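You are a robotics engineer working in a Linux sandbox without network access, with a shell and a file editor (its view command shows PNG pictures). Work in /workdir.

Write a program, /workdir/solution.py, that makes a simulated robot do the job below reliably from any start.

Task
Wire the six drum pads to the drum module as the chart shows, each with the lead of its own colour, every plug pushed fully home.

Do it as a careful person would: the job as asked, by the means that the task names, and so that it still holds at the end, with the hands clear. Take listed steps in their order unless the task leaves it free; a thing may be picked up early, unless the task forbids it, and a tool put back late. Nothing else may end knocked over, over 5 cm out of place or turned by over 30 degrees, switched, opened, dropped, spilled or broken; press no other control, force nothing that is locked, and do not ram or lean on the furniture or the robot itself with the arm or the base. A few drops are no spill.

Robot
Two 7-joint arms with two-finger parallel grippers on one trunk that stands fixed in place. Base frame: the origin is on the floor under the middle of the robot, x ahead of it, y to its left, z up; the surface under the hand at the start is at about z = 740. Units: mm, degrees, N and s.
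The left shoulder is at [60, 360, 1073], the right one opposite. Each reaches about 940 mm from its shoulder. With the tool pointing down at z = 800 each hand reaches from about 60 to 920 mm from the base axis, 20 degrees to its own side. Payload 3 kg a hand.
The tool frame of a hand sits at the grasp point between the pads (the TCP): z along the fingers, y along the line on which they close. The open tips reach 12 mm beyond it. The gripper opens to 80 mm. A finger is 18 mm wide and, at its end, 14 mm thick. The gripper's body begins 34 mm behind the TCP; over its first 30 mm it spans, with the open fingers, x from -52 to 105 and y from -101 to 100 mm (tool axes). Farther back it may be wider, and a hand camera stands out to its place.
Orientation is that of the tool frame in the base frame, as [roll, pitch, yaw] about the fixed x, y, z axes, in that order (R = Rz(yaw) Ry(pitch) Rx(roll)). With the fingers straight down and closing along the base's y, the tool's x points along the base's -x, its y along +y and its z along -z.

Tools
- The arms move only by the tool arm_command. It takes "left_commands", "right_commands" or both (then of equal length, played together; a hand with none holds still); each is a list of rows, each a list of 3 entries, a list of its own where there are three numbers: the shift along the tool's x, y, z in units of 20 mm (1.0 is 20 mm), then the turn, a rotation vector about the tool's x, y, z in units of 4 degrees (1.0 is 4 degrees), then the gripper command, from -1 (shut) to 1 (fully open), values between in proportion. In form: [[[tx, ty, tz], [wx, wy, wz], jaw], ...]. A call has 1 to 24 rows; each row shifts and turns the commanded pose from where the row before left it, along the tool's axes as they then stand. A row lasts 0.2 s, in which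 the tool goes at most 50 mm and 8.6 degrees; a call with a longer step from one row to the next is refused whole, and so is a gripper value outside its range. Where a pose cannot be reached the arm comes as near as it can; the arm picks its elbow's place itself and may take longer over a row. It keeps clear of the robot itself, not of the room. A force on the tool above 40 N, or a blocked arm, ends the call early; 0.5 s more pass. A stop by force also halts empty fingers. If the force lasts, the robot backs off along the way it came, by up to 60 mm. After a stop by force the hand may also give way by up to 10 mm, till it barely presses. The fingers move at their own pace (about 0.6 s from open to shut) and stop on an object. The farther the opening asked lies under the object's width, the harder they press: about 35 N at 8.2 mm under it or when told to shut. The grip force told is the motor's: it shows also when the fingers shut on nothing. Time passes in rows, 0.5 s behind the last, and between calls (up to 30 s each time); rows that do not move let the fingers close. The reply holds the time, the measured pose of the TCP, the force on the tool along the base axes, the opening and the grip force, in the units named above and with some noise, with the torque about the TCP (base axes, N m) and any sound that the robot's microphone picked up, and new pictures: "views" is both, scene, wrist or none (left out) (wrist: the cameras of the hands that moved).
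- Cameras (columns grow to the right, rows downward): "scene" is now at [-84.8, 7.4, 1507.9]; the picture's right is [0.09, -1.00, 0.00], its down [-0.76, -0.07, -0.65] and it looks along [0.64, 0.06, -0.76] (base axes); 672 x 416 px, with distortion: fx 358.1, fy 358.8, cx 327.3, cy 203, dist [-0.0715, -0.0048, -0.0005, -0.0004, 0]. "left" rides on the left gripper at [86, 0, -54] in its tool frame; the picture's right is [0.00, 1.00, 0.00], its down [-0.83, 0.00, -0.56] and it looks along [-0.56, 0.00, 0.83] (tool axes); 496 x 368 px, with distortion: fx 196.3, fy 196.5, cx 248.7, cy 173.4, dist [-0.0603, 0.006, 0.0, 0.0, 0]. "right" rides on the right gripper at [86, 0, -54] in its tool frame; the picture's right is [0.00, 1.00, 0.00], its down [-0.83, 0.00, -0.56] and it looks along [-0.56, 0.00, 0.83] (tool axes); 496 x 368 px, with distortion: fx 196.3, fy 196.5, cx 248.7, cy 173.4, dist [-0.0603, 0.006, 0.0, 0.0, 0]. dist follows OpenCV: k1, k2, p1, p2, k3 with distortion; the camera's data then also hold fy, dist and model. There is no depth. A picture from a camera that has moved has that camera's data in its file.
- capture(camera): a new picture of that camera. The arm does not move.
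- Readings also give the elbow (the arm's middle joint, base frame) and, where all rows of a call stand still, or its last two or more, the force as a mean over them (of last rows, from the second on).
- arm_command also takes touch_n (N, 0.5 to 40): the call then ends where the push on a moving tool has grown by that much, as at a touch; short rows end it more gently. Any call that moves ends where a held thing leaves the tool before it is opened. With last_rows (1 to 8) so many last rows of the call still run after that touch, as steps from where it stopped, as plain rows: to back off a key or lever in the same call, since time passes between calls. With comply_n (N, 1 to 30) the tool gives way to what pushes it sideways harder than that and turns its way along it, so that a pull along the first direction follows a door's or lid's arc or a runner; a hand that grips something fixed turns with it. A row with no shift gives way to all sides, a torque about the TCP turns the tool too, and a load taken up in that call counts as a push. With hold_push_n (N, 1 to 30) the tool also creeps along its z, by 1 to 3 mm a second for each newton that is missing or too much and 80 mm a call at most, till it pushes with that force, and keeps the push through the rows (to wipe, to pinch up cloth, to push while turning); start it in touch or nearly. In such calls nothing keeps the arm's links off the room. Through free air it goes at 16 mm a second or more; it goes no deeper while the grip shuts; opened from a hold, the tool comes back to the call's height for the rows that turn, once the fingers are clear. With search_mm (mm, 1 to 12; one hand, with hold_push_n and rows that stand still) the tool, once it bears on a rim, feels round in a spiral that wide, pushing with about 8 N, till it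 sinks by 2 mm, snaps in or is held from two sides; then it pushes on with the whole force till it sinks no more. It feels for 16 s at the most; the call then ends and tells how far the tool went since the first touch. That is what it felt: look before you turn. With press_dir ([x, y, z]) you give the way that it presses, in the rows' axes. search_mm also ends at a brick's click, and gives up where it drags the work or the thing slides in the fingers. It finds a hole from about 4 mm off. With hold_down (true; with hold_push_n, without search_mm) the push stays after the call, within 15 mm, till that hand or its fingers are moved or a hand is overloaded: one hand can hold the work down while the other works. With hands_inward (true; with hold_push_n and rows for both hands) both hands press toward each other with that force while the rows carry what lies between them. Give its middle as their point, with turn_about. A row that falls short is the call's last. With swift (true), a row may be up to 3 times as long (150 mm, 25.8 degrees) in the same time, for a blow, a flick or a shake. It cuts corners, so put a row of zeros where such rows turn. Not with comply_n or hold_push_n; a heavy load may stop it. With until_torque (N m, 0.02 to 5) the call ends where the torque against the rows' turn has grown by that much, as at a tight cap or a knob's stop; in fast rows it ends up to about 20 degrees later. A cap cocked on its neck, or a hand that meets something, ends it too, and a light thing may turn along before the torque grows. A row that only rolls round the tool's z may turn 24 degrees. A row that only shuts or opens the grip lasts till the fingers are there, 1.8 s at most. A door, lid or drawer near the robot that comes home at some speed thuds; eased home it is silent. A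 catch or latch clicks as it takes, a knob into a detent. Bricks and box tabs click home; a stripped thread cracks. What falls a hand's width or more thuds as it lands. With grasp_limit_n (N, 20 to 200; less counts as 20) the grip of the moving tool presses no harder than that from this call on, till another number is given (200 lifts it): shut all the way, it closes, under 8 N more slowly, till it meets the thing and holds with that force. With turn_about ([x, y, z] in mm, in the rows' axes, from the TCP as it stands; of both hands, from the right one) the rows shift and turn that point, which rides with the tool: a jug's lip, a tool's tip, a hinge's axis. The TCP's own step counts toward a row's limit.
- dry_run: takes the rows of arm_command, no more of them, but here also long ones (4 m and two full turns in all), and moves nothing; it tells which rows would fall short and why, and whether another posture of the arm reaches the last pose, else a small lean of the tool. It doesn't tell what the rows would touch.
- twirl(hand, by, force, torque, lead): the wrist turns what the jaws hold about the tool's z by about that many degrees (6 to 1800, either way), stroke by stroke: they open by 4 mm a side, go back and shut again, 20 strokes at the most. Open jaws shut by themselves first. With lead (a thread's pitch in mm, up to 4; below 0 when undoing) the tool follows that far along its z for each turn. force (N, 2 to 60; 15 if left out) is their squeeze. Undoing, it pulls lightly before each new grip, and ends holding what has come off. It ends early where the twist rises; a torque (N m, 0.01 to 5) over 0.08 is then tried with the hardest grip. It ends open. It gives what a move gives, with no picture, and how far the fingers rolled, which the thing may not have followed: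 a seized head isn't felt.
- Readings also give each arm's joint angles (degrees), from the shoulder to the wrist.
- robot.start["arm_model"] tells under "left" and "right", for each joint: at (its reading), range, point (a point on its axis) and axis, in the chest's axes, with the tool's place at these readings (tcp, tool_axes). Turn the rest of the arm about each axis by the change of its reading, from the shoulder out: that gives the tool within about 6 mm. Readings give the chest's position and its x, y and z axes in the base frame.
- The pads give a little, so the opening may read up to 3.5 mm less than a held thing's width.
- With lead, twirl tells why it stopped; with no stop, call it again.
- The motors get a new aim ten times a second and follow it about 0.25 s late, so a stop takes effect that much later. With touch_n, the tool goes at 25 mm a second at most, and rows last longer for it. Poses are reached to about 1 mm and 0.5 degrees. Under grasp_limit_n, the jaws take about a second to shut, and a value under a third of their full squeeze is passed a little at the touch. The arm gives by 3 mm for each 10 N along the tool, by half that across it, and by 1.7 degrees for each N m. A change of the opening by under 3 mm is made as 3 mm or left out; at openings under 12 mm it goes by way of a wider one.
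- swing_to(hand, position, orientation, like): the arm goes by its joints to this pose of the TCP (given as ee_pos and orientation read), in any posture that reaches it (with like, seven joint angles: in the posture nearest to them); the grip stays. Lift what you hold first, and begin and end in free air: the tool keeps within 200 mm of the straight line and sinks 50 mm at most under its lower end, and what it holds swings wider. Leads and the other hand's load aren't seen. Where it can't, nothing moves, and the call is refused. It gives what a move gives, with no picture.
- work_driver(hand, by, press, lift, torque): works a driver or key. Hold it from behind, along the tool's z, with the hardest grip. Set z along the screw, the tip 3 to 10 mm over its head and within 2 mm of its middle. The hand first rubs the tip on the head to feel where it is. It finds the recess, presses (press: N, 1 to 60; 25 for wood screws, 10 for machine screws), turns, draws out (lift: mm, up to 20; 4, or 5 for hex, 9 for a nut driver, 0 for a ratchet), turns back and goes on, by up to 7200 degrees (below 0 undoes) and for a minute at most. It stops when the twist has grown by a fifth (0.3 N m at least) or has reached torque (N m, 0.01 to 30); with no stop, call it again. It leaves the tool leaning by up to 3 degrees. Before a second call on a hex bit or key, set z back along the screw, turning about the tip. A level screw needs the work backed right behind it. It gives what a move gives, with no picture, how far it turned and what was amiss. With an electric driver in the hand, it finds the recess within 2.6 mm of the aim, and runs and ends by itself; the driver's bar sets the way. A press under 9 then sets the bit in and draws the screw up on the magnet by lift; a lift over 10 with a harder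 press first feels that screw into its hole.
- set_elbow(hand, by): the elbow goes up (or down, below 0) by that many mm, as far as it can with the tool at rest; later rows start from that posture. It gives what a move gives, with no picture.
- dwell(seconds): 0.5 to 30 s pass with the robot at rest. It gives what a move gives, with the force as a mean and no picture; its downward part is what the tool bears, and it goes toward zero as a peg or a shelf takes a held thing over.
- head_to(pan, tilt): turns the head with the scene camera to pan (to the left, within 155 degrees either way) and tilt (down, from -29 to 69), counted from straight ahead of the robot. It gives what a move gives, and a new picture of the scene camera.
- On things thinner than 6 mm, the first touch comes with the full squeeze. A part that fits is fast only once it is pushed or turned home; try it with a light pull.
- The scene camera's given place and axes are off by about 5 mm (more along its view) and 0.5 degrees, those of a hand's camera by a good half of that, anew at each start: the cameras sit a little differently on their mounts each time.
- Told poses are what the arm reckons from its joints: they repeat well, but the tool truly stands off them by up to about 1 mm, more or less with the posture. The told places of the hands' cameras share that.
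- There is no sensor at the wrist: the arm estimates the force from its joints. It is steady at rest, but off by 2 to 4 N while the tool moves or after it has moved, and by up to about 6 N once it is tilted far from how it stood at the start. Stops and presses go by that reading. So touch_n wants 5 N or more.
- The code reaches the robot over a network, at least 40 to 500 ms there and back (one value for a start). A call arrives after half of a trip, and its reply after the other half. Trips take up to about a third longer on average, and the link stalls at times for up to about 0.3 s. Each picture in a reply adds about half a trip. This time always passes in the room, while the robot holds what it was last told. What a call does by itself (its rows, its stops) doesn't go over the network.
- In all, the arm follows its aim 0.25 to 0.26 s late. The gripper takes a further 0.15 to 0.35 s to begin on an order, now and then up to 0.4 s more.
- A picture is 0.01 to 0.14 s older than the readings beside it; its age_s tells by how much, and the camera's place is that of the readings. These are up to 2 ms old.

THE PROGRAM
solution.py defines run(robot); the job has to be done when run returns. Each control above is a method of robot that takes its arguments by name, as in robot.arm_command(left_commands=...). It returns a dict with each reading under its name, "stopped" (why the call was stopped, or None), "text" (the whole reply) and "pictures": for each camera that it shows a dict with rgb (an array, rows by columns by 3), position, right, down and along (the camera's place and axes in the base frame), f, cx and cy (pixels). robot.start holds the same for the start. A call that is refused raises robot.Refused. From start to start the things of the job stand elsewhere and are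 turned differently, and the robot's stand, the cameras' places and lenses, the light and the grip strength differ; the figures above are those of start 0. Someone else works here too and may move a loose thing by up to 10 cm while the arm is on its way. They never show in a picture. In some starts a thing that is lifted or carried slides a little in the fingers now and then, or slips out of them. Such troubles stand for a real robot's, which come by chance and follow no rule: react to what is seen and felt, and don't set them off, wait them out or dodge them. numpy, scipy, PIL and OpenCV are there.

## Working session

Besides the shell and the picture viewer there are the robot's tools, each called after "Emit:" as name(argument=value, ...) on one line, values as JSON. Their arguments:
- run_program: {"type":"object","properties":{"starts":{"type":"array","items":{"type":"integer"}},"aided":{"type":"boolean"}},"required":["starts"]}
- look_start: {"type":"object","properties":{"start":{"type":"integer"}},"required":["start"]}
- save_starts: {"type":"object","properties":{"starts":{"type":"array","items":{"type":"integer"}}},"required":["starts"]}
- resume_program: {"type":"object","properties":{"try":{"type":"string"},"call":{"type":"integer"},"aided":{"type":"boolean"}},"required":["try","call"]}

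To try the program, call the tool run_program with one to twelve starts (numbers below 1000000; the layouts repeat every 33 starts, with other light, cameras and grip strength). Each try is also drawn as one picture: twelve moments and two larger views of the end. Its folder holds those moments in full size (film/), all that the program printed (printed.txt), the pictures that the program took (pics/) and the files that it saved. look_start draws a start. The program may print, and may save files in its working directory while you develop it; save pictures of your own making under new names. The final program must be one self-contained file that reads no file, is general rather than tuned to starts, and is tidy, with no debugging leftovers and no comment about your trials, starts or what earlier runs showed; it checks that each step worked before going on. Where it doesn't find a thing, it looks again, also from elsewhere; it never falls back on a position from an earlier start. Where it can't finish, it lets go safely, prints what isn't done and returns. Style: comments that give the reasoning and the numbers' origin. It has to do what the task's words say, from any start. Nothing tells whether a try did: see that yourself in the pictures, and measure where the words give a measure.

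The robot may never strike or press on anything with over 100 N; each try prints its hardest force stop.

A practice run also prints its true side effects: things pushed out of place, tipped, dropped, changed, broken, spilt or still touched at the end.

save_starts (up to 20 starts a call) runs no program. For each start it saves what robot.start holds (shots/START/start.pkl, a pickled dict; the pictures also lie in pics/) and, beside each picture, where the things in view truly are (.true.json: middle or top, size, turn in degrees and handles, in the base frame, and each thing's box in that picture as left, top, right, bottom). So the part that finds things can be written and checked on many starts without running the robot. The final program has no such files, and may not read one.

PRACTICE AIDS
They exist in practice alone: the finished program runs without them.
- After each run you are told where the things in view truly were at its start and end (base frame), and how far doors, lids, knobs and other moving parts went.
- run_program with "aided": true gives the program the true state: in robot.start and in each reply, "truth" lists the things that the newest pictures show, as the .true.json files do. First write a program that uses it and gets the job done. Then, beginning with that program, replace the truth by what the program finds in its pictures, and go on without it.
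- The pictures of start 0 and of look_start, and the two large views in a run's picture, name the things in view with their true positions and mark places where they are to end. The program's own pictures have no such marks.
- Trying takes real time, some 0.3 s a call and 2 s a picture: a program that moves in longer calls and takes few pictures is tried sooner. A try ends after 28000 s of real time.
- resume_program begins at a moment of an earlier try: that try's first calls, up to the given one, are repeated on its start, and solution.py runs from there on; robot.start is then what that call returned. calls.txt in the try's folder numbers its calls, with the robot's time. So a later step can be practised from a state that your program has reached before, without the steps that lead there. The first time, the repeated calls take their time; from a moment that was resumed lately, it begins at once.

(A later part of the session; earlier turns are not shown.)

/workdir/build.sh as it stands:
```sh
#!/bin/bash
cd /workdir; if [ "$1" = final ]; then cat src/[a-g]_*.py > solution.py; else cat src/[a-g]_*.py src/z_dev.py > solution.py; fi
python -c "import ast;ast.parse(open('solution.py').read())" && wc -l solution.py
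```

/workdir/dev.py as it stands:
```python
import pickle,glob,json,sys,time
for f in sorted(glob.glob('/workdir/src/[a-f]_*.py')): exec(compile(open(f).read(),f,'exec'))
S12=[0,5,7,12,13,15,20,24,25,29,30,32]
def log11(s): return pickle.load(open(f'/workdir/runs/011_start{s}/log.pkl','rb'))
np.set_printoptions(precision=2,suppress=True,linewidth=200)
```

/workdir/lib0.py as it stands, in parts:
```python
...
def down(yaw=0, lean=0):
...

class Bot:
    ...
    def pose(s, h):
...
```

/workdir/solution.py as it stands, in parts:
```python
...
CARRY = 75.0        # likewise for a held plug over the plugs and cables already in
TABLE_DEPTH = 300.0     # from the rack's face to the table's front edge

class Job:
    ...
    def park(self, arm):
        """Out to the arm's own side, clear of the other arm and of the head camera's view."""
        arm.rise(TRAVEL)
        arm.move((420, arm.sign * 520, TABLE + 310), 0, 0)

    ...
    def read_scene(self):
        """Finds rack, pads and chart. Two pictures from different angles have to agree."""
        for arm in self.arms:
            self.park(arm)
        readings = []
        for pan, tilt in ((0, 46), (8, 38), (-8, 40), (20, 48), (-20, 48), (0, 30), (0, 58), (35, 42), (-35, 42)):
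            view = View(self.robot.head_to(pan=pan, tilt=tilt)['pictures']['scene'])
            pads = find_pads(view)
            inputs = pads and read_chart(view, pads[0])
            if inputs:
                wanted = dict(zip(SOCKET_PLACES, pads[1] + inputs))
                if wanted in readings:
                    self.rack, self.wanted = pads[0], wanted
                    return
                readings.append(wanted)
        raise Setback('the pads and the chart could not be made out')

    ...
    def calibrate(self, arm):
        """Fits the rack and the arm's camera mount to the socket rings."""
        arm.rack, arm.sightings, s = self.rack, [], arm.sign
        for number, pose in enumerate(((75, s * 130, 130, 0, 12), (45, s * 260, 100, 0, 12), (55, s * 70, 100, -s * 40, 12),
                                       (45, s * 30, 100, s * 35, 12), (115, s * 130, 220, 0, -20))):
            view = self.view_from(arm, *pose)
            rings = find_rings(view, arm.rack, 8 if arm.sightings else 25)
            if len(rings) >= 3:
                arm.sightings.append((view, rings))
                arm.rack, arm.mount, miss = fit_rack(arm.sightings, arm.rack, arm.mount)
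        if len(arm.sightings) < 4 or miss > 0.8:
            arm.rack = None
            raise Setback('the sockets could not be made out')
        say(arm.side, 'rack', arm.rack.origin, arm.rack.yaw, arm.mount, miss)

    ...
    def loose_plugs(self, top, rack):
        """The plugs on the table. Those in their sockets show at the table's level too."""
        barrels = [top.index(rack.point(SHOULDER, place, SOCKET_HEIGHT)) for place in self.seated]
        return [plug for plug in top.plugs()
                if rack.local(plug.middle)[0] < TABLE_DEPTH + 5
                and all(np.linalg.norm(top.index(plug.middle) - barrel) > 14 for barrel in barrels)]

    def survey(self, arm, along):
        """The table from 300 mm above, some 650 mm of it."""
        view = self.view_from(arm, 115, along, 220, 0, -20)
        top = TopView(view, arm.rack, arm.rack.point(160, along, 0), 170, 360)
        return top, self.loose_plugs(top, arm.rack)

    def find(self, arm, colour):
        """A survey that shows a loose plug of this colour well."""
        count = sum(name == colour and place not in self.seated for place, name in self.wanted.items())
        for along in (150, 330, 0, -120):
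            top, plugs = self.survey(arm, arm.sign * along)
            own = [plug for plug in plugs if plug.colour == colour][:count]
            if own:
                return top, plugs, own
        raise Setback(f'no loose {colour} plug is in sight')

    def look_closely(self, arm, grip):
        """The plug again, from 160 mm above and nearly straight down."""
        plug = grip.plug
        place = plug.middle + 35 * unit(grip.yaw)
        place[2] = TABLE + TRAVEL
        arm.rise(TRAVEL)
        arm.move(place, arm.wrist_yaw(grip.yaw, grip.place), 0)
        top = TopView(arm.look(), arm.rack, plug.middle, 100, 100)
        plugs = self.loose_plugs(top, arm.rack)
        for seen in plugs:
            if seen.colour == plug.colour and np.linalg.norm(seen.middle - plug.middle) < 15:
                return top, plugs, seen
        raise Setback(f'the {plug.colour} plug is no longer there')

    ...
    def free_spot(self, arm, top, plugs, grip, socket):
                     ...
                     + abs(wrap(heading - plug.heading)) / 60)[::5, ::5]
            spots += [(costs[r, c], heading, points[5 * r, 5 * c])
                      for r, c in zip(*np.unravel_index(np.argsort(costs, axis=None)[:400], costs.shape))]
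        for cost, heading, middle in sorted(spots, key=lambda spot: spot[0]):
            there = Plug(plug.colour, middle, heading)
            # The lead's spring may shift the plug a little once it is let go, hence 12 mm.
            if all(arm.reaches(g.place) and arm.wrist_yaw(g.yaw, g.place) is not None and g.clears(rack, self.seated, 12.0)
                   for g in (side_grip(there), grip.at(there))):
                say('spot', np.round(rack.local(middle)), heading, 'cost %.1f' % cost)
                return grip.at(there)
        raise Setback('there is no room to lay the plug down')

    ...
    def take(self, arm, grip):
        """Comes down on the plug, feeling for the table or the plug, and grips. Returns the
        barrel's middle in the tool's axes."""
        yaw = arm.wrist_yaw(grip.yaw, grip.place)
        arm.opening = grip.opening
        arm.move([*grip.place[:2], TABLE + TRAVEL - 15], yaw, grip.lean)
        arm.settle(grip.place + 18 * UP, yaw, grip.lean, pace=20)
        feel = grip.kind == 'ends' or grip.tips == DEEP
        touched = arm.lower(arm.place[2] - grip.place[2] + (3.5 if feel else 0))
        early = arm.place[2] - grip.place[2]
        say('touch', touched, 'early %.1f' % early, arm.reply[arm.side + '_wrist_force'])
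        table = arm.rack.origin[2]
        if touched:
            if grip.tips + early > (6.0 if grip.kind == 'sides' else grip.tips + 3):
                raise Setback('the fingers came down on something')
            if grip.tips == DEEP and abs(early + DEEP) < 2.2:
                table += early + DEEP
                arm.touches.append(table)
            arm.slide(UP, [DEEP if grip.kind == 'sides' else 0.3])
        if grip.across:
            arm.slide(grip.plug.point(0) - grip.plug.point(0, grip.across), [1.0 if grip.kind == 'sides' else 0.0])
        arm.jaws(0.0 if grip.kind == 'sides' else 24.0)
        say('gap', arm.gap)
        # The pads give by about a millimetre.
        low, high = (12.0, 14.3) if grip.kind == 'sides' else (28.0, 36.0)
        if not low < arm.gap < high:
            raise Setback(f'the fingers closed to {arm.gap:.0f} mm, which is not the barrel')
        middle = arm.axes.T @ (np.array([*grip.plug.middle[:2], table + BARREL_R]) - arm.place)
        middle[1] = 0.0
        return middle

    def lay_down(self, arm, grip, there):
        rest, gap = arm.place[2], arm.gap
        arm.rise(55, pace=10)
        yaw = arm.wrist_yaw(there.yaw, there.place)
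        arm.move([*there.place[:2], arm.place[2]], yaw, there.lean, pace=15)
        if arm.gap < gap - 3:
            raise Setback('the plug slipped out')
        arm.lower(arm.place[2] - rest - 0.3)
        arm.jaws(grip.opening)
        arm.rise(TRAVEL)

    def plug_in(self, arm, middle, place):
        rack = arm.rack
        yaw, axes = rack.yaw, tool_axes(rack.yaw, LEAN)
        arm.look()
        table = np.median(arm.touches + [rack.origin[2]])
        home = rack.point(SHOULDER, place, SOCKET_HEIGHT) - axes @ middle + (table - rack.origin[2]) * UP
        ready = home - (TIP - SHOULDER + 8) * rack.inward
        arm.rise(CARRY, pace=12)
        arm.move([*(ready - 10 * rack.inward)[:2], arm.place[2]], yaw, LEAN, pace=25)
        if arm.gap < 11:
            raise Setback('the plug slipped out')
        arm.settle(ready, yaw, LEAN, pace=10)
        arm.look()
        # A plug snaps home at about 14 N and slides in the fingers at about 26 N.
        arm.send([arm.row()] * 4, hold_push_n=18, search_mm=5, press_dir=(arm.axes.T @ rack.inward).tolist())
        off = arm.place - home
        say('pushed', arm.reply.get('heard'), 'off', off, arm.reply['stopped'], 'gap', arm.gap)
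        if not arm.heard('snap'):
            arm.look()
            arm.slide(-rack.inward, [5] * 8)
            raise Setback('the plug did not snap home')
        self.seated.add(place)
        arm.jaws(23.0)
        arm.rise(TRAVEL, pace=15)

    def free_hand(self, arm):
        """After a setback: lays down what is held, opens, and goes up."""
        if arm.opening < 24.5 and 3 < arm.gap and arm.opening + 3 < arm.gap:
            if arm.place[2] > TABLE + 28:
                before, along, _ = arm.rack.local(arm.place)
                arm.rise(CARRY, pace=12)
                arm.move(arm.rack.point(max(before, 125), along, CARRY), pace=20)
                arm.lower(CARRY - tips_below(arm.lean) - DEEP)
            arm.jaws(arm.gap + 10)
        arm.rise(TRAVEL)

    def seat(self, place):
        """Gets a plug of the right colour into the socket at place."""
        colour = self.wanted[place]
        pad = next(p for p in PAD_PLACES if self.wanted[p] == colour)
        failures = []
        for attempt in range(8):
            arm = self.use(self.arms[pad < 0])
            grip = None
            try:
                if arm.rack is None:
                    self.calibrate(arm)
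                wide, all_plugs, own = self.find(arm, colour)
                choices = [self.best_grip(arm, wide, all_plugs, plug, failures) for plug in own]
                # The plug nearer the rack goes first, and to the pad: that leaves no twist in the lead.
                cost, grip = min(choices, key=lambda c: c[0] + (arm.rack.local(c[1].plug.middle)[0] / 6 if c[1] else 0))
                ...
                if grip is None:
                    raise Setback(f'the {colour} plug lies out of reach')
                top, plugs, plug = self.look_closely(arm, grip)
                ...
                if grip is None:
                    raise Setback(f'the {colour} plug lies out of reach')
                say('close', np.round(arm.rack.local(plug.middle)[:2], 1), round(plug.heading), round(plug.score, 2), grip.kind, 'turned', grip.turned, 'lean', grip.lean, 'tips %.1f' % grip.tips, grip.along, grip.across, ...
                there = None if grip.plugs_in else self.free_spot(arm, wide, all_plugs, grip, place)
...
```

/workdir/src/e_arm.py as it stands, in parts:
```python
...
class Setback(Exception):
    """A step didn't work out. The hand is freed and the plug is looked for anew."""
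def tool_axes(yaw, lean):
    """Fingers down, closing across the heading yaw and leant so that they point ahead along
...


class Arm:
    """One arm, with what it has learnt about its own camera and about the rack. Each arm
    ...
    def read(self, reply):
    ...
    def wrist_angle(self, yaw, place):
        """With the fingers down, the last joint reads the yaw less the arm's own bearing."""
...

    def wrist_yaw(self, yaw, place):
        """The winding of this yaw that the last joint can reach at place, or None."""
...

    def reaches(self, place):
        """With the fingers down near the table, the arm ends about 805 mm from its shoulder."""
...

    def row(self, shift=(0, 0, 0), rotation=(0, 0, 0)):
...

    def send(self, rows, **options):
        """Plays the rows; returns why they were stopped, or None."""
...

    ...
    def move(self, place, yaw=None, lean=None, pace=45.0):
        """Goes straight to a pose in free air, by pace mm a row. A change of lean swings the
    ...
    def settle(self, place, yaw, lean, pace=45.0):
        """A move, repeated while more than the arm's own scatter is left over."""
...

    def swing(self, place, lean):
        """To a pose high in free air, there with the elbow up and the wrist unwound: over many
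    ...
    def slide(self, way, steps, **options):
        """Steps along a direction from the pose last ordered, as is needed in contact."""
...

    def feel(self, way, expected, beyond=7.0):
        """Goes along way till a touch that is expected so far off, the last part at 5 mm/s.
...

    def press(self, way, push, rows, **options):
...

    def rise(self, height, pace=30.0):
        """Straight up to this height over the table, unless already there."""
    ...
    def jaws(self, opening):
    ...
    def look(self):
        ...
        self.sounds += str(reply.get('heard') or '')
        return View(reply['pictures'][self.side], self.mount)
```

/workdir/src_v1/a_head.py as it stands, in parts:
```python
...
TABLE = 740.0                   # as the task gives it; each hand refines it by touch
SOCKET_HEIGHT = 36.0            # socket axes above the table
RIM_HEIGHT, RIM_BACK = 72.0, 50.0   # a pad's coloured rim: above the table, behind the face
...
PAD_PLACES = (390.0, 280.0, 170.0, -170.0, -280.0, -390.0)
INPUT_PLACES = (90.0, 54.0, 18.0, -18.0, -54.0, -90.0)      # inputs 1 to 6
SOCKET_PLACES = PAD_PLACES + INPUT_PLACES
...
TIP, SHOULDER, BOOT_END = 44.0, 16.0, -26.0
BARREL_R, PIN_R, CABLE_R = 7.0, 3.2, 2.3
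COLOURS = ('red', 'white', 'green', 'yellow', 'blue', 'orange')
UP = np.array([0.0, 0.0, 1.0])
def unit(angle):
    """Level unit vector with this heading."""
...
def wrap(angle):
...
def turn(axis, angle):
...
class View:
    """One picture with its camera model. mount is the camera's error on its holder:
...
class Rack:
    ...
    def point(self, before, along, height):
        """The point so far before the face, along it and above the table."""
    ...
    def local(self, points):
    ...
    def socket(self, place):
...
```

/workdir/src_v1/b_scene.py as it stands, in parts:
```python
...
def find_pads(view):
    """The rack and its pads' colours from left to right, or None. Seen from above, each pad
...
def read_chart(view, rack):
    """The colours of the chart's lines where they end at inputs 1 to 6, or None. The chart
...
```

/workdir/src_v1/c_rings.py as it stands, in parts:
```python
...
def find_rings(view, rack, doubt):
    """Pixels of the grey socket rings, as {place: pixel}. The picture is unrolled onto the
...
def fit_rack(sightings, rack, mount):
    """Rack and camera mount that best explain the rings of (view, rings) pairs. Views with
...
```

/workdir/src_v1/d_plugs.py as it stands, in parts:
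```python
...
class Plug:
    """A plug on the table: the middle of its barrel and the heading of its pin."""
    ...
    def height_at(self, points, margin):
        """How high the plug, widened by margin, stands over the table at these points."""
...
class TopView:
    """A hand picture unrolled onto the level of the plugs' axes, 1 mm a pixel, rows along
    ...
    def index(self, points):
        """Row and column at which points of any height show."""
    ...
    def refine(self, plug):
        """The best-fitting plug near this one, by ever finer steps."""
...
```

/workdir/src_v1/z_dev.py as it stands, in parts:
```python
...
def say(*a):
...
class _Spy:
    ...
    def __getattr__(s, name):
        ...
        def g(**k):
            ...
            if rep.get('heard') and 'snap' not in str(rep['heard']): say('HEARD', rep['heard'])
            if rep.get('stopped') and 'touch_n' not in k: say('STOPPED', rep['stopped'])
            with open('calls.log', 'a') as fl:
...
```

```bash
cd /workdir && cat > src/f_grips.py <<'EOF'


# ---------------------------------------------------------------- ways to take a plug

FINGER_END, FINGER_HALF_WIDTH, FINGER_THICKNESS = 12.6, 9.0, 15.0
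# The hand's underside in its own axes, as strips of (x from, x to, half of y, z). The task
# gives its outline; the steps in it were found by touch.
UNDERSIDE = np.array([(x, y, z)
                      for x0, x1, half, z in ((-14, 14, 101, -34), (-28, 65, 101, -39), (-52, -28, 101, -44), (65, 105, 50, -34))
                      for x in np.linspace(x0, x1, 5) for y in np.linspace(-half, half, 21)])
DEEP, SHALLOW = 0.6, 4.8        # finger ends just off the table, or just over a cable
# Finger ends that rest on pin and boot stand 3.7 mm over the plug's axis.
ENDS_DEPTH = FINGER_END + 3.7


def finger_points(opening, margin=0.0):
    """Points over both fingers' ends, in the tool's axes."""
    x, y = np.meshgrid(np.linspace(-FINGER_HALF_WIDTH - margin, FINGER_HALF_WIDTH + margin, 11),
                       opening / 2 + np.linspace(-margin, FINGER_THICKNESS + margin, 10))
    return np.vstack([np.stack([x.ravel(), side * y.ravel(), np.full(x.size, FINGER_END)], 1) for side in (1, -1)])


def tips_below(lean):
    """How far the fingers' lowest edge lies under the TCP."""
    return FINGER_END * np.cos(np.radians(lean)) + FINGER_HALF_WIDTH * abs(np.sin(np.radians(lean)))


class Grip:
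    """A pose of the hand at a plug, turned by so much against it. 'sides' takes the barrel
    between the pads, and can push it home. 'ends' takes it by its two end faces, above pin
    and boot: that fits close to the rack and over cables, but a finger is then in the way of
    all but the pin's first 9 mm. tips is the fingers' height over the table."""

    def __init__(self, plug, turned, lean, tips=None, along=0.0, across=0.0):
        self.plug, self.turned, self.lean, self.along, self.across = plug, turned, lean, along, across
        self.kind, self.opening = ('ends', 42.0) if turned else ('sides', 24.0)
        self.tips = tips or BARREL_R + ENDS_DEPTH * np.cos(np.radians(lean)) - tips_below(lean)
        self.yaw = plug.heading + turned
        self.axes = tool_axes(self.yaw, lean)
        # The fingers' middle line goes through the chosen point of the plug's axis.
        depth = (self.tips + tips_below(lean) - BARREL_R) / np.cos(np.radians(lean))
        self.place = plug.point(along, across) - depth * self.axes[:, 2]
        self.style = (self.kind, self.tips == DEEP)
        # Held askew, a plug can only be laid down elsewhere.
        self.plugs_in = turned % 90 == 0

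    def at(self, plug):
        """The same grip on a plug that lies elsewhere."""
        return Grip(plug, self.turned, self.lean, self.tips, self.along, self.across)

    def clears(self, rack, taken, margin=4.0):
        """Whether hand and fingers keep off the rack and the plugs in the taken sockets."""
        points = self.place + np.vstack([UNDERSIDE, finger_points(self.opening)]) @ self.axes.T
        before, along, height = rack.local(points)
        # The boxes are 60 mm high; a pad's head, 45 mm in radius, reaches 76 mm.
        tops = np.where((before < margin) & (np.abs(along) < PAD_PLACES[0] + 60), 60.0, -10.0)
        to_pad = np.hypot(before[:, None] + RIM_BACK, along[:, None] - PAD_PLACES).min(axis=1)
        tops[to_pad < 45 + margin] = 76.0
        for place in taken:
            over = (before < SHOULDER - BOOT_END + margin) & (np.abs(along - place) < BARREL_R + margin)
            tops[over] = np.maximum(tops[over], SOCKET_HEIGHT + BARREL_R)
        return bool((height > tops + 2).all())

    def obstacles(self, top, others):
        """A cost for what the fingers' ends would come down on: other plugs, and cables."""
        ends = self.place + finger_points(self.opening, 1.0) @ self.axes.T
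        on_plug = sum((other.height_at(ends, 1.0) > self.tips for other in others), np.zeros(len(ends)))
        ends[:, 2] = top.table + CABLE_R
        on_cable = top.read(top.cable, ends) * (self.plug.height_at(ends, 3.0) == 0)
        return 150 * on_plug.mean() + (100 if self.tips == DEEP else 25) * on_cable.mean()


def grips_for(plug):
    """All grips worth trying, each with a cost for its own drawbacks. A lean lifts the hand's
    front over the rack, but brings the wrist near its stretched pose."""
    for lean in (0.0, 8.0, 16.0):
        # 4 mm behind the barrel's middle, the fingers stay 11 mm off the rack with the plug home.
        for along in (-4.0, -7.0, 0.0):
            for across in (0.0, -2.5, 2.5):
                for tips in (DEEP, SHALLOW):
                    yield (lean / 6 + 5 * (tips != DEEP) + 0.15 * abs(along + 4) + 0.2 * abs(across),
                           Grip(plug, 0.0, lean, tips, along, across))
        for turned in (90.0, -90.0):
            for askew in (0, -10, 10, -20, 20, -28, 28):
                for across in (0.0, -3.0, 3.0):
                    yield (2 + lean / 10 + 0.3 * abs(across) + (10 + (askew / 10) ** 2) * (askew != 0),
                           Grip(plug, turned + askew, lean, across=across))
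EOF
cat > src/g_job.py <<'EOF'


# ---------------------------------------------------------------- the job

TRAVEL = 105.0          # TCP height over the table at which fingers and plug pass over the pads
TABLE_DEPTH = 300.0     # from the rack's face to the table's front edge
PIN = TIP - SHOULDER


class Job:
    def __init__(self, robot):
        self.robot = robot
        self.arms = [Arm(robot, 'left'), Arm(robot, 'right')]
        self.busy = None        # the arm that is over the table
        self.rack = None
        self.wanted = {}        # socket place: colour
        self.started = set()    # sockets with a plug in them, home or not
        self.seated = set()

    # ---- getting to know the place

    def park(self, arm):
        """Out to the arm's own side, clear of the other arm and of the head camera's view."""
        arm.rise(TRAVEL)
        arm.swing(np.array([420, arm.sign * 520, TABLE + 310]), 0)

    def use(self, arm):
        if self.busy not in (None, arm):
            self.park(self.busy)
        self.busy = arm
        if arm.rack is None:
            self.calibrate(arm)

    def read_scene(self):
        """Finds rack, pads and chart. Two pictures from different angles have to agree."""
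        for arm in self.arms:
            self.park(arm)
        readings = []
        for pan, tilt in ((0, 46), (8, 38), (-8, 40), (20, 48), (-20, 48), (0, 30), (0, 58), (35, 42), (-35, 42)):
            view = View(self.robot.head_to(pan=pan, tilt=tilt)['pictures']['scene'])
            pads = find_pads(view)
            inputs = pads and read_chart(view, pads[0])
            if inputs:
                wanted = dict(zip(SOCKET_PLACES, pads[1] + inputs))
                if wanted in readings:
                    self.rack, self.wanted = pads[0], wanted
                    return
                readings.append(wanted)
        raise Setback('the pads and the chart could not be made out')

    def calibrate(self, arm):
        """Fits the rack and the arm's camera mount to the socket rings."""
        rack, sightings, s = self.rack, [], arm.sign
        for before, along, height, yaw, lean in ((75, 130, 130, 0, 12), (45, 260, 105, 0, 12), (55, 70, 105, -40, 12),
                                                 (45, 30, 105, 35, 12), (115, 130, 220, 0, -20)):
            arm.move(rack.point(before, s * along, height), rack.yaw + s * yaw, lean)
            view = arm.look()
            rings = find_rings(view, rack, 8 if sightings else 25)
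            if len(rings) >= 3:
                sightings.append((view, rings))
                rack, arm.mount, miss = fit_rack(sightings, rack, arm.mount)
        if len(sightings) < 4 or miss > 0.8:
            raise Setback('the sockets could not be made out')
        arm.rack = rack
        say(arm.side, 'rack', arm.rack.origin, arm.rack.yaw, arm.mount, miss)

    # ---- finding plugs

    def loose_plugs(self, top, rack):
        """The plugs on the table. Those in their sockets show at the table's level too."""
        barrels = [top.index(rack.point(SHOULDER + out, place, SOCKET_HEIGHT))
                   for place in self.started for out in ((0,) if place in self.seated else (0, 10, 20))]
        return [plug for plug in top.plugs()
                if rack.local(plug.middle)[0] < TABLE_DEPTH + 5
                and all(np.linalg.norm(top.index(plug.middle) - barrel) > 14 for barrel in barrels)]

    def survey(self, arm, along):
        """The table from 300 mm above, some 650 mm of it."""
        arm.rise(TRAVEL)
        arm.swing(arm.rack.point(115, along, 220), -20)
        top = TopView(arm.look(), arm.rack, arm.rack.point(160, along, 0), 170, 360)
        return top, self.loose_plugs(top, arm.rack)

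    def find(self, arm, colour):
        """A survey that shows a loose plug of this colour."""
        count = sum(name == colour and place not in self.started for place, name in self.wanted.items())
        for along in (150, 330, 0, -120):
            top, plugs = self.survey(arm, arm.sign * along)
            own = [plug for plug in plugs if plug.colour == colour][:count]
            if own:
                return top, plugs, own
        raise Setback(f'no loose {colour} plug is in sight')

    def look_closely(self, arm, grip):
        """The plug again, from 160 mm above and nearly straight down."""
        plug = grip.plug
        place = plug.middle + 35 * unit(grip.yaw)
        place[2] = TABLE + TRAVEL
        arm.rise(TRAVEL)
        arm.move(place, arm.wrist_yaw(grip.yaw, grip.place), 0)
        top = TopView(arm.look(), arm.rack, plug.middle, 100, 100)
        plugs = self.loose_plugs(top, arm.rack)
        for seen in plugs:
            if seen.colour == plug.colour and np.linalg.norm(seen.middle - plug.middle) < 15:
                return top, plugs, seen
        raise Setback(f'the {plug.colour} plug is no longer there')

    def look_at_sockets(self, arm, places):
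        """The plugs in these neighbouring sockets, as {place: plug}, from nearly above."""
        rack, along = arm.rack, np.mean(places)
        arm.rise(TRAVEL)
        arm.move(rack.point(-5, along, TRAVEL + 10), rack.yaw, 0)
        top = TopView(arm.look(), rack, rack.point(60, along, 0), 90, int(np.ptp(places) / 2) + 70, SOCKET_HEIGHT - 1.5)
        found = {}
        for place in places:
            trials = [Plug(self.wanted[place], rack.point(0, place, SOCKET_HEIGHT - 1.5) - out * unit(heading), heading)
                      for out in np.arange(SHOULDER, TIP, 1.5) for heading in rack.yaw + np.array([0, -3, 3, -6, 6])]
            plug = top.refine(max(trials, key=top.likeness))
            say('socket', place, 'out %.1f side %.1f heading %.1f score %.2f' % (rack.local(plug.middle)[0] - SHOULDER, rack.local(plug.middle)[1] - place, plug.heading, plug.score))
            if plug.score > 0.25 and abs(rack.local(plug.point(TIP - 5))[1] - place) < 4:
                found[place] = plug
        return found

    # ---- choosing

    def best_grip(self, arm, top, plugs, plug, failures):
        """The cheapest grip that fits, with its cost; styles that failed before cost more."""
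        others = [other for other in plugs if other is not plug and np.linalg.norm(other.middle - plug.middle) < 110]
        best = (np.inf, None)
        for cost, grip in grips_for(plug):
            cost += 4 * failures.count(grip.style) + 0.003 * abs(wrap(grip.yaw))
            if cost > best[0] or arm.wrist_yaw(grip.yaw, grip.place) is None or not arm.reaches(grip.place):
                continue
            cost += grip.obstacles(top, others)
            if cost < best[0] and grip.clears(arm.rack, self.started):
                best = (cost, grip)
        return best

    def free_spot(self, arm, top, plugs, grip):
        """Where to lay a held plug for a better grip: near by, clear of the rack and of other leads."""
        rack, plug = arm.rack, grip.plug
        rows, columns = np.mgrid[:top.cable.shape[0], :top.cable.shape[1]]
        points = top.corner + np.stack([rows, columns, 0 * rows], -1)
        before = rack.local(points)[0]
        clutter = np.maximum(top.cable * (plug.height_at(points, 3.0) == 0), ~top.seen)
        for other in plugs:
            if np.linalg.norm(other.middle - plug.middle) > 15:
                clutter = clutter + 3 * (other.height_at(points, 2.0) > 0)
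        # From 130 mm off the rack, the hand fits however the lead's spring may turn the plug.
        costs = (cv2.GaussianBlur(np.float32(clutter), (0, 0), 20) * 40 + np.linalg.norm(points - plug.middle, axis=-1) / 60
                 + 100 * ((before < 130) | (before > TABLE_DEPTH - 70)))
        return grip.at(Plug(plug.colour, points[np.unravel_index(costs.argmin(), costs.shape)], plug.heading))

    # ---- handling

    def take(self, arm, grip):
        """Comes down on the plug, feeling for the table or the plug, and grips. Returns the
        barrel's middle in the tool's axes."""
        yaw = arm.wrist_yaw(grip.yaw, grip.place)
        arm.opening = grip.opening
        arm.move([*grip.place[:2], TABLE + TRAVEL - 15], yaw, grip.lean)
        arm.settle(grip.place + 18 * UP, yaw, grip.lean, pace=20)
        beyond = 0.0 if grip.tips == SHALLOW else 7.0
        touched = arm.feel(-UP, arm.place[2] - grip.place[2], beyond)
        early = arm.place[2] - grip.place[2]
        say('touch', touched, 'early %.1f' % early, arm.force)
        # A finger may stand on a cable, or the plug may lie on one; anything higher is in the way.
        if early > 2 * CABLE_R + 1.5 or early + grip.tips > 6.5 and grip.kind == 'sides':
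            raise Setback('the fingers came down on something')
        table = arm.rack.origin[2]
        if touched and grip.tips == DEEP and abs(early + DEEP) < 2.2:
            table += early + DEEP
            arm.touches.append(table)
        if touched:
            arm.slide(UP, [DEEP])
        if grip.across and grip.kind == 'sides':
            arm.slide(grip.plug.point(0) - grip.plug.point(0, grip.across), [1.0])
        arm.jaws(0.0 if grip.kind == 'sides' else 20.0)
        say('gap', arm.gap)
        # The pads give by about a millimetre.
        low, high = (12.0, 14.3) if grip.kind == 'sides' else (29.0, 32.5 if grip.plugs_in else 36.0)
        if not low < arm.gap < high:
            raise Setback(f'the fingers closed to {arm.gap:.0f} mm, which is not the barrel')
        middle = arm.axes.T @ (np.array([*grip.plug.middle[:2], table + BARREL_R]) - arm.place)
        middle[1] = 0.0
        if grip.kind == 'ends':
            middle[[0, 2]] = -grip.across * np.sign(grip.turned) * np.cos(np.radians(grip.lean)) * -1, ENDS_DEPTH
        return middle

    def carry(self, arm, place, yaw, lean):
        """Lifts the held plug gently and brings it over place."""
        gap = arm.gap
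        stopped = arm.slide(UP, [4, 8]) or arm.rise(TRAVEL, pace=16)
        if not stopped:
            arm.move([*place[:2], arm.place[2]], yaw, lean, pace=25)
        if stopped or abs(arm.gap - gap) > 2.5:
            raise Setback(stopped or 'the plug slipped')

    def start_plug(self, arm, grip, middle, place):
        """Brings the held plug's tip into its socket."""
        rack = arm.rack
        yaw, lean = rack.yaw + grip.turned, grip.lean
        if grip.kind == 'ends':
            # A lean only rolls this plug; leaning back eases a wrist near its stop by 25 degrees.
            lean = -14.0 if arm.wrist_angle(yaw, rack.socket(place)) > 95 else 0.0
        height = SOCKET_HEIGHT + np.median(arm.touches + [rack.origin[2]]) - rack.origin[2]
        at_face = rack.point(TIP, place, height) - tool_axes(yaw, lean) @ middle
        self.carry(arm, at_face - 14 * rack.inward, yaw, lean)
        arm.settle(at_face - 6 * rack.inward, yaw, lean, pace=14)
        say('ready', arm.force, arm.joints, arm.look() and '')
        arm.feel(rack.inward, 8, 12)
        say('fed', arm.place - at_face, arm.force)
        if (arm.place - at_face) @ rack.inward < 3.5:
            arm.press(rack.inward, 10, [arm.row()] * 3, search_mm=7)
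            say('searched', arm.place - at_face, arm.force)
        if (arm.place - at_face) @ rack.inward < 4.5:
            arm.slide(-rack.inward, [4] * 4)
            raise Setback('the plug did not find its socket')
        self.started.add(place)

    def work_home(self, arm, place, push):
        """Pushes the held plug home. Two degrees of tilt wedge the pin, so it is rocked about
        the socket's mouth, first the way that the sideways force asks for. True at the snap."""
        rack = arm.rack
        idle, tilt, aims = arm.force[2], 0.0, [0.0]
        arm.sounds = arm.sounds.replace('snap', '')
        for count in range(16):
            aim, start = aims.pop(0), arm.place
            steps = int(abs(aim - tilt)) + 1
            pivot = arm.axes.T @ (rack.point(-5, place, SOCKET_HEIGHT) - arm.place)
            stopped = arm.press(rack.inward, push, [arm.row(rotation=(0, (aim - tilt) / steps, 0))] * steps + [arm.row()] * 5,
                                turn_about=pivot.tolist())
            tilt, gained = aim, (arm.place - start) @ rack.inward
            say('  push', aim, np.array(rack.local(arm.place)) - (0, place, 0), arm.force, arm.gap, arm.sounds, stopped or '')
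            if 'snap' in arm.sounds:
                arm.press(rack.inward, push, [arm.row()] * 3)
                return True
            if gained > 2 or count == 0:
                way = 1 if arm.force[2] > idle else -1
                aims = [tilt + way * step for step in (2, 4, -2, -4, 6, -6) if abs(tilt + way * step) < 9]
            if stopped or not aims or rack.local(arm.place)[0] < FINGER_HALF_WIDTH + 3:
                break
        return False

    def let_go(self, arm):
        """Leaves a plug in its socket: the fingers open no wider than its neighbours allow."""
        if arm.gap > 25:
            # The front finger needs room to open towards the rack.
            arm.slide(-arm.rack.inward, [0.5])
            arm.jaws(35.0)
        else:
            arm.jaws(23.0)
        arm.slide(UP, [3, 4, 6, 8, 12])
        arm.rise(TRAVEL)

    def finish(self, arm, place, push):
        """Takes a plug that hangs in its socket by its sides and pushes it home."""
        rack = arm.rack
        plug = self.look_at_sockets(arm, [place]).get(place)
        if plug is None:
            self.started.discard(place)
            raise Setback('the plug did not stay in its socket')
        out = rack.local(plug.middle)[0] - SHOULDER
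        # The pin has 0.6 mm of play in the hole, by which the plug droops.
        droop = min(np.degrees(0.6 / max(PIN - out, 1)), 7)
        lever = rack.local(plug.point(-4))[0] + (PIN - out) / 2
        where = plug.point(-4) + (1.5 + 5 - lever * np.radians(droop)) * UP
        arm.opening = 24.0
        arm.move([*where[:2], TABLE + TRAVEL - 15], plug.heading, droop / 2)
        arm.settle(where, plug.heading, droop / 2, pace=12)
        arm.jaws(0.0)
        say('regrip', arm.gap, arm.force)
        if not 12.0 < arm.gap < 14.3:
            self.let_go(arm)
            raise Setback(f'the fingers closed to {arm.gap:.0f} mm, which is not the barrel')
        # Turned about the part of the pin that is in, the plug comes level and square.
        level = turn('z', rack.yaw - plug.heading) @ turn('y', droop)
        pivot = arm.axes.T @ (rack.point((out - PIN) / 2, place, SOCKET_HEIGHT) - arm.place)
        rotation = arm.axes.T @ Rotation.from_matrix(level).as_rotvec(degrees=True)
        arm.send([arm.row(rotation=rotation / 4)] * 4 + [arm.row()] * 2, turn_about=pivot.tolist())
        self.push_home(arm, place, push)

    def push_home(self, arm, place, push):
        snapped = 'snap' in arm.sounds or self.work_home(arm, place, push)
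        self.let_go(arm)
        if not snapped:
            raise Setback('the plug did not snap home')
        self.seated.add(place)

    def lay_down(self, arm, place, yaw):
        """Sets the held plug on the table. The fingers open wide and leave slowly, as a
        springy lead can lodge the plug between them."""
        self.carry(arm, place, yaw, arm.lean)
        arm.feel(-UP, arm.place[2] - TABLE - tips_below(arm.lean) - (0 if arm.gap < 25 else 10), 4)
        arm.slide(UP, [1.0])
        arm.jaws(arm.gap + 30)
        arm.rise(TRAVEL, pace=15)

    def free_hand(self, arm):
        """After a setback: lays down what is held, opens, and goes up."""
        if arm.opening + 2.5 < arm.gap and arm.place[2] > TABLE + 32:
            before, along, _ = arm.rack.local(arm.place)
            self.lay_down(arm, arm.rack.point(max(before, 130), along, 0), arm.yaw)
        elif arm.opening + 2.5 < arm.gap:
            arm.jaws(arm.gap + 10)
        arm.rise(TRAVEL)

    def fetch(self, arm, place, failures):
        """Finds a loose plug for this socket and puts it in, or else lays it down more handily."""
        colour = self.wanted[place]
        wide, all_plugs, own = self.find(arm, colour)
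        choices = [self.best_grip(arm, wide, all_plugs, plug, failures) for plug in own]
        # The plug nearer the rack goes first, and to the pad: that leaves the other uncovered.
        cost, grip = min(choices, key=lambda c: c[0] + (arm.rack.local(c[1].plug.middle)[0] / 6 if c[1] else 0))
        say(colour, place, [(np.round(arm.rack.local(p.middle)[:2]), round(p.heading), round(p.score, 2), round(float(c[0]), 1)) for p, c in zip(own, choices)])
        if grip:
            top, plugs, plug = self.look_closely(arm, grip)
            cost, grip = self.best_grip(arm, top, plugs, plug, failures)
        if grip is None:
            raise Setback(f'the {colour} plug lies out of reach')
        say('close', np.round(arm.rack.local(plug.middle)[:2], 1), round(plug.heading), round(plug.score, 2), grip.kind, 'turned', grip.turned, 'lean', grip.lean, 'tips %.1f' % grip.tips, grip.along, grip.across, 'cost %.1f' % cost)
        failures.append(grip.style)
        middle = self.take(arm, grip)
        if not grip.plugs_in:
            there = self.free_spot(arm, wide, all_plugs, grip)
            self.lay_down(arm, there.place, arm.yaw)
            failures.pop()
            return
        self.start_plug(arm, grip, middle, place)
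        if grip.kind == 'sides':
            self.push_home(arm, place, 17)
        else:
            self.let_go(arm)

    def seat(self, place):
        """Gets a plug of the right colour into the socket at place."""
        colour = self.wanted[place]
        pad = next(p for p in PAD_PLACES if self.wanted[p] == colour)
        failures = []
        for attempt in range(7):
            arm = self.arms[pad < 0]
            arm.sounds = arm.sounds.replace('snap', '')
            try:
                self.use(arm)
                if place in self.started:
                    self.finish(arm, place, 17 if attempt < 3 else 21)
                else:
                    self.fetch(arm, place, failures)
            except Setback as setback:
                say(f'SETBACK {colour} {place}: {setback}')
                self.free_hand(arm)
            if place in self.seated:
                say('SEATED', colour, place, 'attempt', attempt)
                return

    def do(self):
        self.read_scene()
        nearest = {}
        for arm in self.arms[::-1]:
            self.use(arm)
            for plug in self.survey(arm, arm.sign * 130)[1]:
                nearest[plug.colour] = min(nearest.get(plug.colour, np.inf), arm.rack.local(plug.middle)[0])
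        # Leads close to the rack go first: plugs in the sockets would later hang over them.
        side = {self.wanted[pad]: pad < 0 for pad in PAD_PLACES}
        for colour in sorted(COLOURS, key=lambda name: nearest.get(name, np.inf)):
            for place in SOCKET_PLACES:
                if self.wanted[place] == colour:
                    self.seat(place)
        for arm, places in zip((self.arms[0], self.arms[0], self.arms[1]), (PAD_PLACES[:3], INPUT_PLACES, PAD_PLACES[3:])):
            self.use(arm)
            self.look_at_sockets(arm, places)
        for arm in self.arms:
            self.park(arm)
        say('DONE', len(self.seated))


def run(robot):
    Job(robot).do()
EOF
python - <<'EOF'
from dev import *
for t in (90,-90):
  for l in (0,16):
    p=Plug('red',(500,0,747),70); g=Grip(p,t,l,across=3.0)
    print(t,l,g.axes.T@(p.middle-g.place), g.tips)
EOF
```

```text
90 0 [ 3.  -0.  16.3] 10.700000000000001
90 16 [ 2.88  0.   15.47] 8.07593207261879
-90 0 [-3.   0.  16.3] 10.700000000000001
-90 16 [-2.88  0.   17.13] 8.07593207261879
```

```bash
cd /workdir && python - <<'EOF'
s=open('src/g_job.py').read()
old=s[s.index("        middle[1] = 0.0\n        if grip.kind == 'ends':"):s.index("        return middle\n")]
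new="""        if grip.kind == 'ends' and touched:
            # Whatever the plug lies on, it is where the finger ends felt it.
            middle += arm.axes[2] * (ENDS_DEPTH - middle[2]) / arm.axes[2, 2]
        middle[1] = 0.0
"""
s=s.replace(old,new)
open('src/g_job.py','w').write(s)
s=open('src/z_dev.py').read()
s=s.replace("if rep.get('stopped') and 'touch_n' not in k:","if rep.get('stopped') and 'touch_n' not in k and 'search_mm' not in k:")
open('src/z_dev.py','w').write(s)
EOF
./build.sh
```

```text
1046 solution.py
```

Emit:
run_program(starts=[0,20,12,7])

```text
start 0: the program ran to its end; ended at 910 s after 506 calls; force stops 0; side effects: none; picture: runs/017_start0/film.png
truly, at the start (base frame, mm): red lead middle [564.0, 294.0, 743.0]; red plug middle [537.0, 114.0, 747.0], turned 158.0 degrees; red plug middle [579.0, 113.0, 747.0], turned 171.0 degrees; white lead middle [395.0, 317.0, 743.0]; white plug middle [374.0, 136.0, 747.0], turned 7.0 degrees; white plug middle [416.0, 136.0, 747.0], turned 175.0 degrees; green lead middle [500.0, 415.0, 743.0]; green plug middle [451.0, 250.0, 747.0], turned -24.0 degrees; green plug middle [489.0, 232.0, 747.0], turned 151.0 degrees; yellow lead middle [406.0, -218.0, 744.0]; yellow plug middle [358.0, -43.0, 747.0], turned 174.0 degrees; yellow plug middle [404.0, -36.0, 747.0], turned 14.0 degrees; blue lead middle [525.0, -238.0, 743.0]; blue plug middle [545.0, -58.0, 747.0], turned -6.0 degrees; blue plug middle [586.0, -67.0, 747.0], turned 164.0 degrees; orange lead middle [450.0, -203.0, 743.0]
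truly, at the end (base frame, mm): red lead middle [530.0, 321.0, 762.0]; red plug middle [613.0, 139.0, 776.0], turned 90.0 degrees; red plug middle [613.0, 475.0, 776.0], turned 90.0 degrees; white lead middle [440.0, 266.0, 758.0]; white plug middle [613.0, 175.0, 776.0], turned -89.0 degrees; white plug middle [613.0, 365.0, 776.0], turned -90.0 degrees; green lead middle [455.0, 211.0, 755.0]; green plug middle [613.0, 67.0, 776.0], turned 91.0 degrees; green plug middle [613.0, 255.0, 776.0], turned 91.0 degrees; yellow lead middle [441.0, -7.0, 754.0]; yellow plug middle [613.0, 103.0, 776.0], turned 87.0 degrees; yellow plug middle [613.0, -85.0, 776.0], turned 90.0 degrees; blue lead middle [444.0, -113.0, 753.0]; blue plug middle [613.0, -5.0, 776.0], turned 89.0 degrees; blue plug middle [613.0, -195.0, 776.0], turned 89.0 degrees; orange lead middle [464.0, -127.0, 754.0]

start 20: the program ran to its end; ended at 1069 s after 599 calls; force stops 0; side effects: none; picture: runs/017_start20/film.png
truly, at the start (base frame, mm): red lead middle [452.0, 277.0, 743.0]; red plug middle [443.0, 95.0, 747.0], turned 164.0 degrees; red plug middle [485.0, 98.0, 747.0], turned 177.0 degrees; white lead middle [293.0, 242.0, 744.0]; white plug middle [254.0, 63.0, 747.0], turned 176.0 degrees; white plug middle [297.0, 63.0, 747.0], turned 178.0 degrees; green lead middle [318.0, 342.0, 744.0]; green plug middle [362.0, 169.0, 747.0], turned -166.0 degrees; green plug middle [394.0, 176.0, 747.0], turned 38.0 degrees; yellow lead middle [286.0, -259.0, 743.0]; yellow plug middle [269.0, -78.0, 747.0], turned 173.0 degrees; yellow plug middle [311.0, -79.0, 747.0], turned 173.0 degrees; blue lead middle [418.0, -258.0, 745.0]; blue plug middle [444.0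, -79.0, 747.0], turned -145.0 degrees; blue plug middle [492.0, -91.0, 747.0], turned 153.0 degrees; orange lead middle [408.0, -154.0, 743.0]
truly, at the end (base frame, mm): red lead middle [376.0, 275.0, 755.0]; red plug middle [513.0, 89.0, 776.0], turned 90.0 degrees; red plug middle [513.0, 425.0, 776.0], turned 91.0 degrees; white lead middle [352.0, 234.0, 755.0]; white plug middle [513.0, 125.0, 776.0], turned 87.0 degrees; white plug middle [513.0, 315.0, 776.0], turned -94.0 degrees; green lead middle [353.0, 279.0, 748.0]; green plug middle [513.0, 205.0, 776.0], turned -91.0 degrees; green plug middle [497.0, 196.0, 747.0], turned -144.0 degrees; yellow lead middle [403.0, -110.0, 763.0]; yellow plug middle [513.0, -135.0, 776.0], turned -90.0 degrees; yellow plug middle [513.0, 53.0, 776.0], turned -91.0 degrees; blue lead middle [384.0, -188.0, 759.0]; blue plug middle [513.0, -245.0, 776.0], turned 88.0 degrees; blue plug middle [513.0, -55.0, 776.0], turned -89.0 degrees; orange lead middle [409.0, -199.0, 756.0]

start 12: the program ran to its end; ended at 1029 s after 466 calls; force stops 0; side effects: none; picture: runs/017_start12/film.png
truly, at the start (base frame, mm): red lead middle [601.0, 315.0, 743.0]; red plug middle [594.0, 133.0, 747.0], turned 170.0 degrees; red plug middle [635.0, 137.0, 747.0], turned 177.0 degrees; white lead middle [522.0, 422.0, 743.0]; white plug middle [419.0, 272.0, 747.0], turned -15.0 degrees; white plug middle [458.0, 253.0, 747.0], turned -59.0 degrees; green lead middle [538.0, 300.0, 744.0]; green plug middle [499.0, 122.0, 747.0], turned 180.0 degrees; green plug middle [540.0, 119.0, 747.0], turned 172.0 degrees; yellow lead middle [376.0, -118.0, 729.0]; yellow plug middle [398.0, 61.0,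 747.0], turned -17.0 degrees; yellow plug middle [438.0, 48.0, 747.0], turned -18.0 degrees; blue lead middle [612.0, -177.0, 745.0]; blue plug middle [600.0, 2.0, 747.0], turned -8.0 degrees; blue plug middle [649.0, -3.0, 747.0], turned -29.0 degrees; orange lead middle [543.0, -160.0, 743.0]
truly, at the end (base frame, mm): red lead middle [572.0, 318.0, 760.0]; red plug middle [663.0, 139.0, 776.0], turned 90.0 degrees; red plug middle [663.0, 475.0, 776.0], turned 90.0 degrees; white lead middle [489.0, 274.0, 756.0]; white plug middle [663.0, 175.0, 776.0], turned 87.0 degrees; white plug middle [663.0, 365.0, 776.0], turned -93.0 degrees; green lead middle [524.0, 232.0, 757.0]; green plug middle [663.0, 67.0, 776.0], turned 89.0 degrees; green plug middle [663.0, 255.0, 776.0], turned 99.0 degrees; yellow lead middle [490.0, 2.0, 762.0]; yellow plug middle [663.0, 103.0, 776.0], turned -90.0 degrees; yellow plug middle [663.0, -85.0, 776.0], turned -90.0 degrees; blue lead middle [583.0, -172.0, 769.0]; blue plug middle [663.0, -195.0, 776.0], turned 90.0 degrees; blue plug middle [663.0, -5.0, 776.0], turned 91.0 degrees; orange lead middle [515.0, -136.0, 757.0]

start 7: the program ran to its end; ended at 955 s after 510 calls; force stops 1, the hardest at 40 N; side effects: none; picture: runs/017_start7/film.png
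truly, at the start (base frame, mm): red lead middle [500.0, 234.0, 743.0]; red plug middle [478.0, 54.0, 747.0], turned 160.0 degrees; red plug middle [520.0, 54.0, 747.0], turned 173.0 degrees; white lead middle [359.0, 235.0, 743.0]; white plug middle [307.0, 61.0, 747.0], turned -4.0 degrees; white plug middle [348.0, 54.0, 747.0], turned 166.0 degrees; green lead middle [430.0, 195.0, 743.0]; green plug middle [404.0, 15.0, 747.0], turned 4.0 degrees; green plug middle [446.0, 13.0, 747.0], turned 174.0 degrees; yellow lead middle [376.0, -284.0, 743.0]; yellow plug middle [312.0, -114.0, 747.0], turned -172.0 degrees; yellow plug middle [353.0, -104.0, 747.0], turned -172.0 degrees; blue lead middle [527.0, -227.0, 743.0]; blue plug middle [488.0, -53.0, 747.0], turned 16.0 degrees; blue plug middle [530.0, -45.0, 747.0], turned -170.0 degrees; orange lead middle [463.0, -306.0, 743.0]
truly, at the end (base frame, mm): red lead middle [414.0, 210.0, 755.0]; red plug middle [563.0, 39.0, 776.0], turned -92.0 degrees; red plug middle [563.0, 375.0, 776.0], turned 91.0 degrees; white lead middle [390.0, 170.0, 755.0]; white plug middle [563.0, 75.0, 776.0], turned 87.0 degrees; white plug middle [563.0, 265.0, 776.0], turned 90.0 degrees; green lead middle [392.0, 58.0, 753.0]; green plug middle [563.0, -33.0, 776.0], turned -93.0 degrees; green plug middle [563.0, 155.0, 776.0], turned -91.0 degrees; yellow lead middle [390.0, -97.0, 755.0]; yellow plug middle [563.0, 3.0, 776.0], turned -90.0 degrees; yellow plug middle [563.0, -185.0, 776.0], turned -90.0 degrees; blue lead middle [443.0, -269.0, 759.0]; blue plug middle [563.0, -295.0, 776.0], turned -90.0 degrees; blue plug middle [563.0, -105.0, 776.0], turned 88.0 degrees; orange lead middle [445.0, -239.0,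 764.0]
```

```bash
cd /workdir; cat > rep.sh <<'EOF'
#!/bin/bash
# short report of runs
for d in runs/$1; do echo "== $d: $(grep -c SEATED $d/log.txt) seated, $(tail -1 $d/log.txt | cut -c1-40) $(grep -v '^CRASH' $d/printed.txt | head -3 | cut -c1-150)"; grep -E "SETBACK|STOPPED|HEARD|CRASH|Error" $d/log.txt | cut -c1-${2:-130}; done
EOF
chmod +x rep.sh; ./rep.sh '017_*'
```

```text
== runs/017_start0: 12 seated,   910 c506 DONE 12 
  273 c154 SETBACK red 390.0: the plug did not snap home
  397 c224 SETBACK orange -390.0: the fingers closed to 21 mm, which is not the barrel
  412 c234 SETBACK orange -390.0: the fingers came down on something
  482 c276 SETBACK orange -54.0: the plug did not find its socket
== runs/017_start12: 12 seated,  1029 c466 DONE 12 
  234 c103 SETBACK blue -90.0: the plug did not find its socket
  264 c117 SETBACK blue -90.0: the fingers came down on something
  393 c176 SETBACK red 390.0: the plug did not stay in its socket
== runs/017_start20: 11 seated,  1069 c599 DONE 11 
   94 c54 SETBACK blue -280.0: the plug did not find its socket
  222 c123 SETBACK blue -90.0: the plug did not find its socket
  229 c129 HEARD thud
  248 c141 STOPPED stopped in row 2 (right hand): the held thing left the tool; the commanded pose is now the measured one
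  248 c141 SETBACK blue -90.0: stopped in row 2 (right hand): the held thing left the tool; the commanded pose is now the measured
  458 c254 SETBACK red 54.0: the plug did not snap home
  643 c358 SETBACK green 170.0: the plug did not stay in its socket
  659 c367 SETBACK green 170.0: the fingers closed to 20 mm, which is not the barrel
  729 c408 STOPPED stopped in row 3 (left hand): the held thing left the tool; the commanded pose is now the measured one
  729 c408 SETBACK green -18.0: stopped in row 3 (left hand): the held thing left the tool; the commanded pose is now the measured
  739 c414 SETBACK green -18.0: the green plug lies out of reach
  746 c418 SETBACK green -18.0: the green plug lies out of reach
  752 c422 SETBACK green -18.0: the green plug lies out of reach
  759 c426 SETBACK green -18.0: the green plug lies out of reach
  766 c430 SETBACK green -18.0: the green plug lies out of reach
  773 c434 SETBACK green -18.0: the green plug lies out of reach
  952 c532 SETBACK yellow 18.0: the fingers closed to 21 mm, which is not the barrel
  970 c542 SETBACK yellow 18.0: the fingers came down on something
  985 c552 SETBACK yellow 18.0: the fingers came down on something
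 1005 c565 HEARD thud
 1005 c565 STOPPED stopped in row 5 (right hand): the held thing left the tool; the commanded pose is now the measured one
 1005 c565 SETBACK yellow 18.0: stopped in row 5 (right hand): the held thing left the tool; the commanded pose is now the measure
== runs/017_start7: 12 seated,   955 c510 DONE 12 
   97 c53 SETBACK blue -280.0: the plug did not find its socket
  532 c287 SETBACK orange -390.0: the fingers closed to 20 mm, which is not the barrel
  723 c392 SETBACK yellow 18.0: the plug did not find its socket
```

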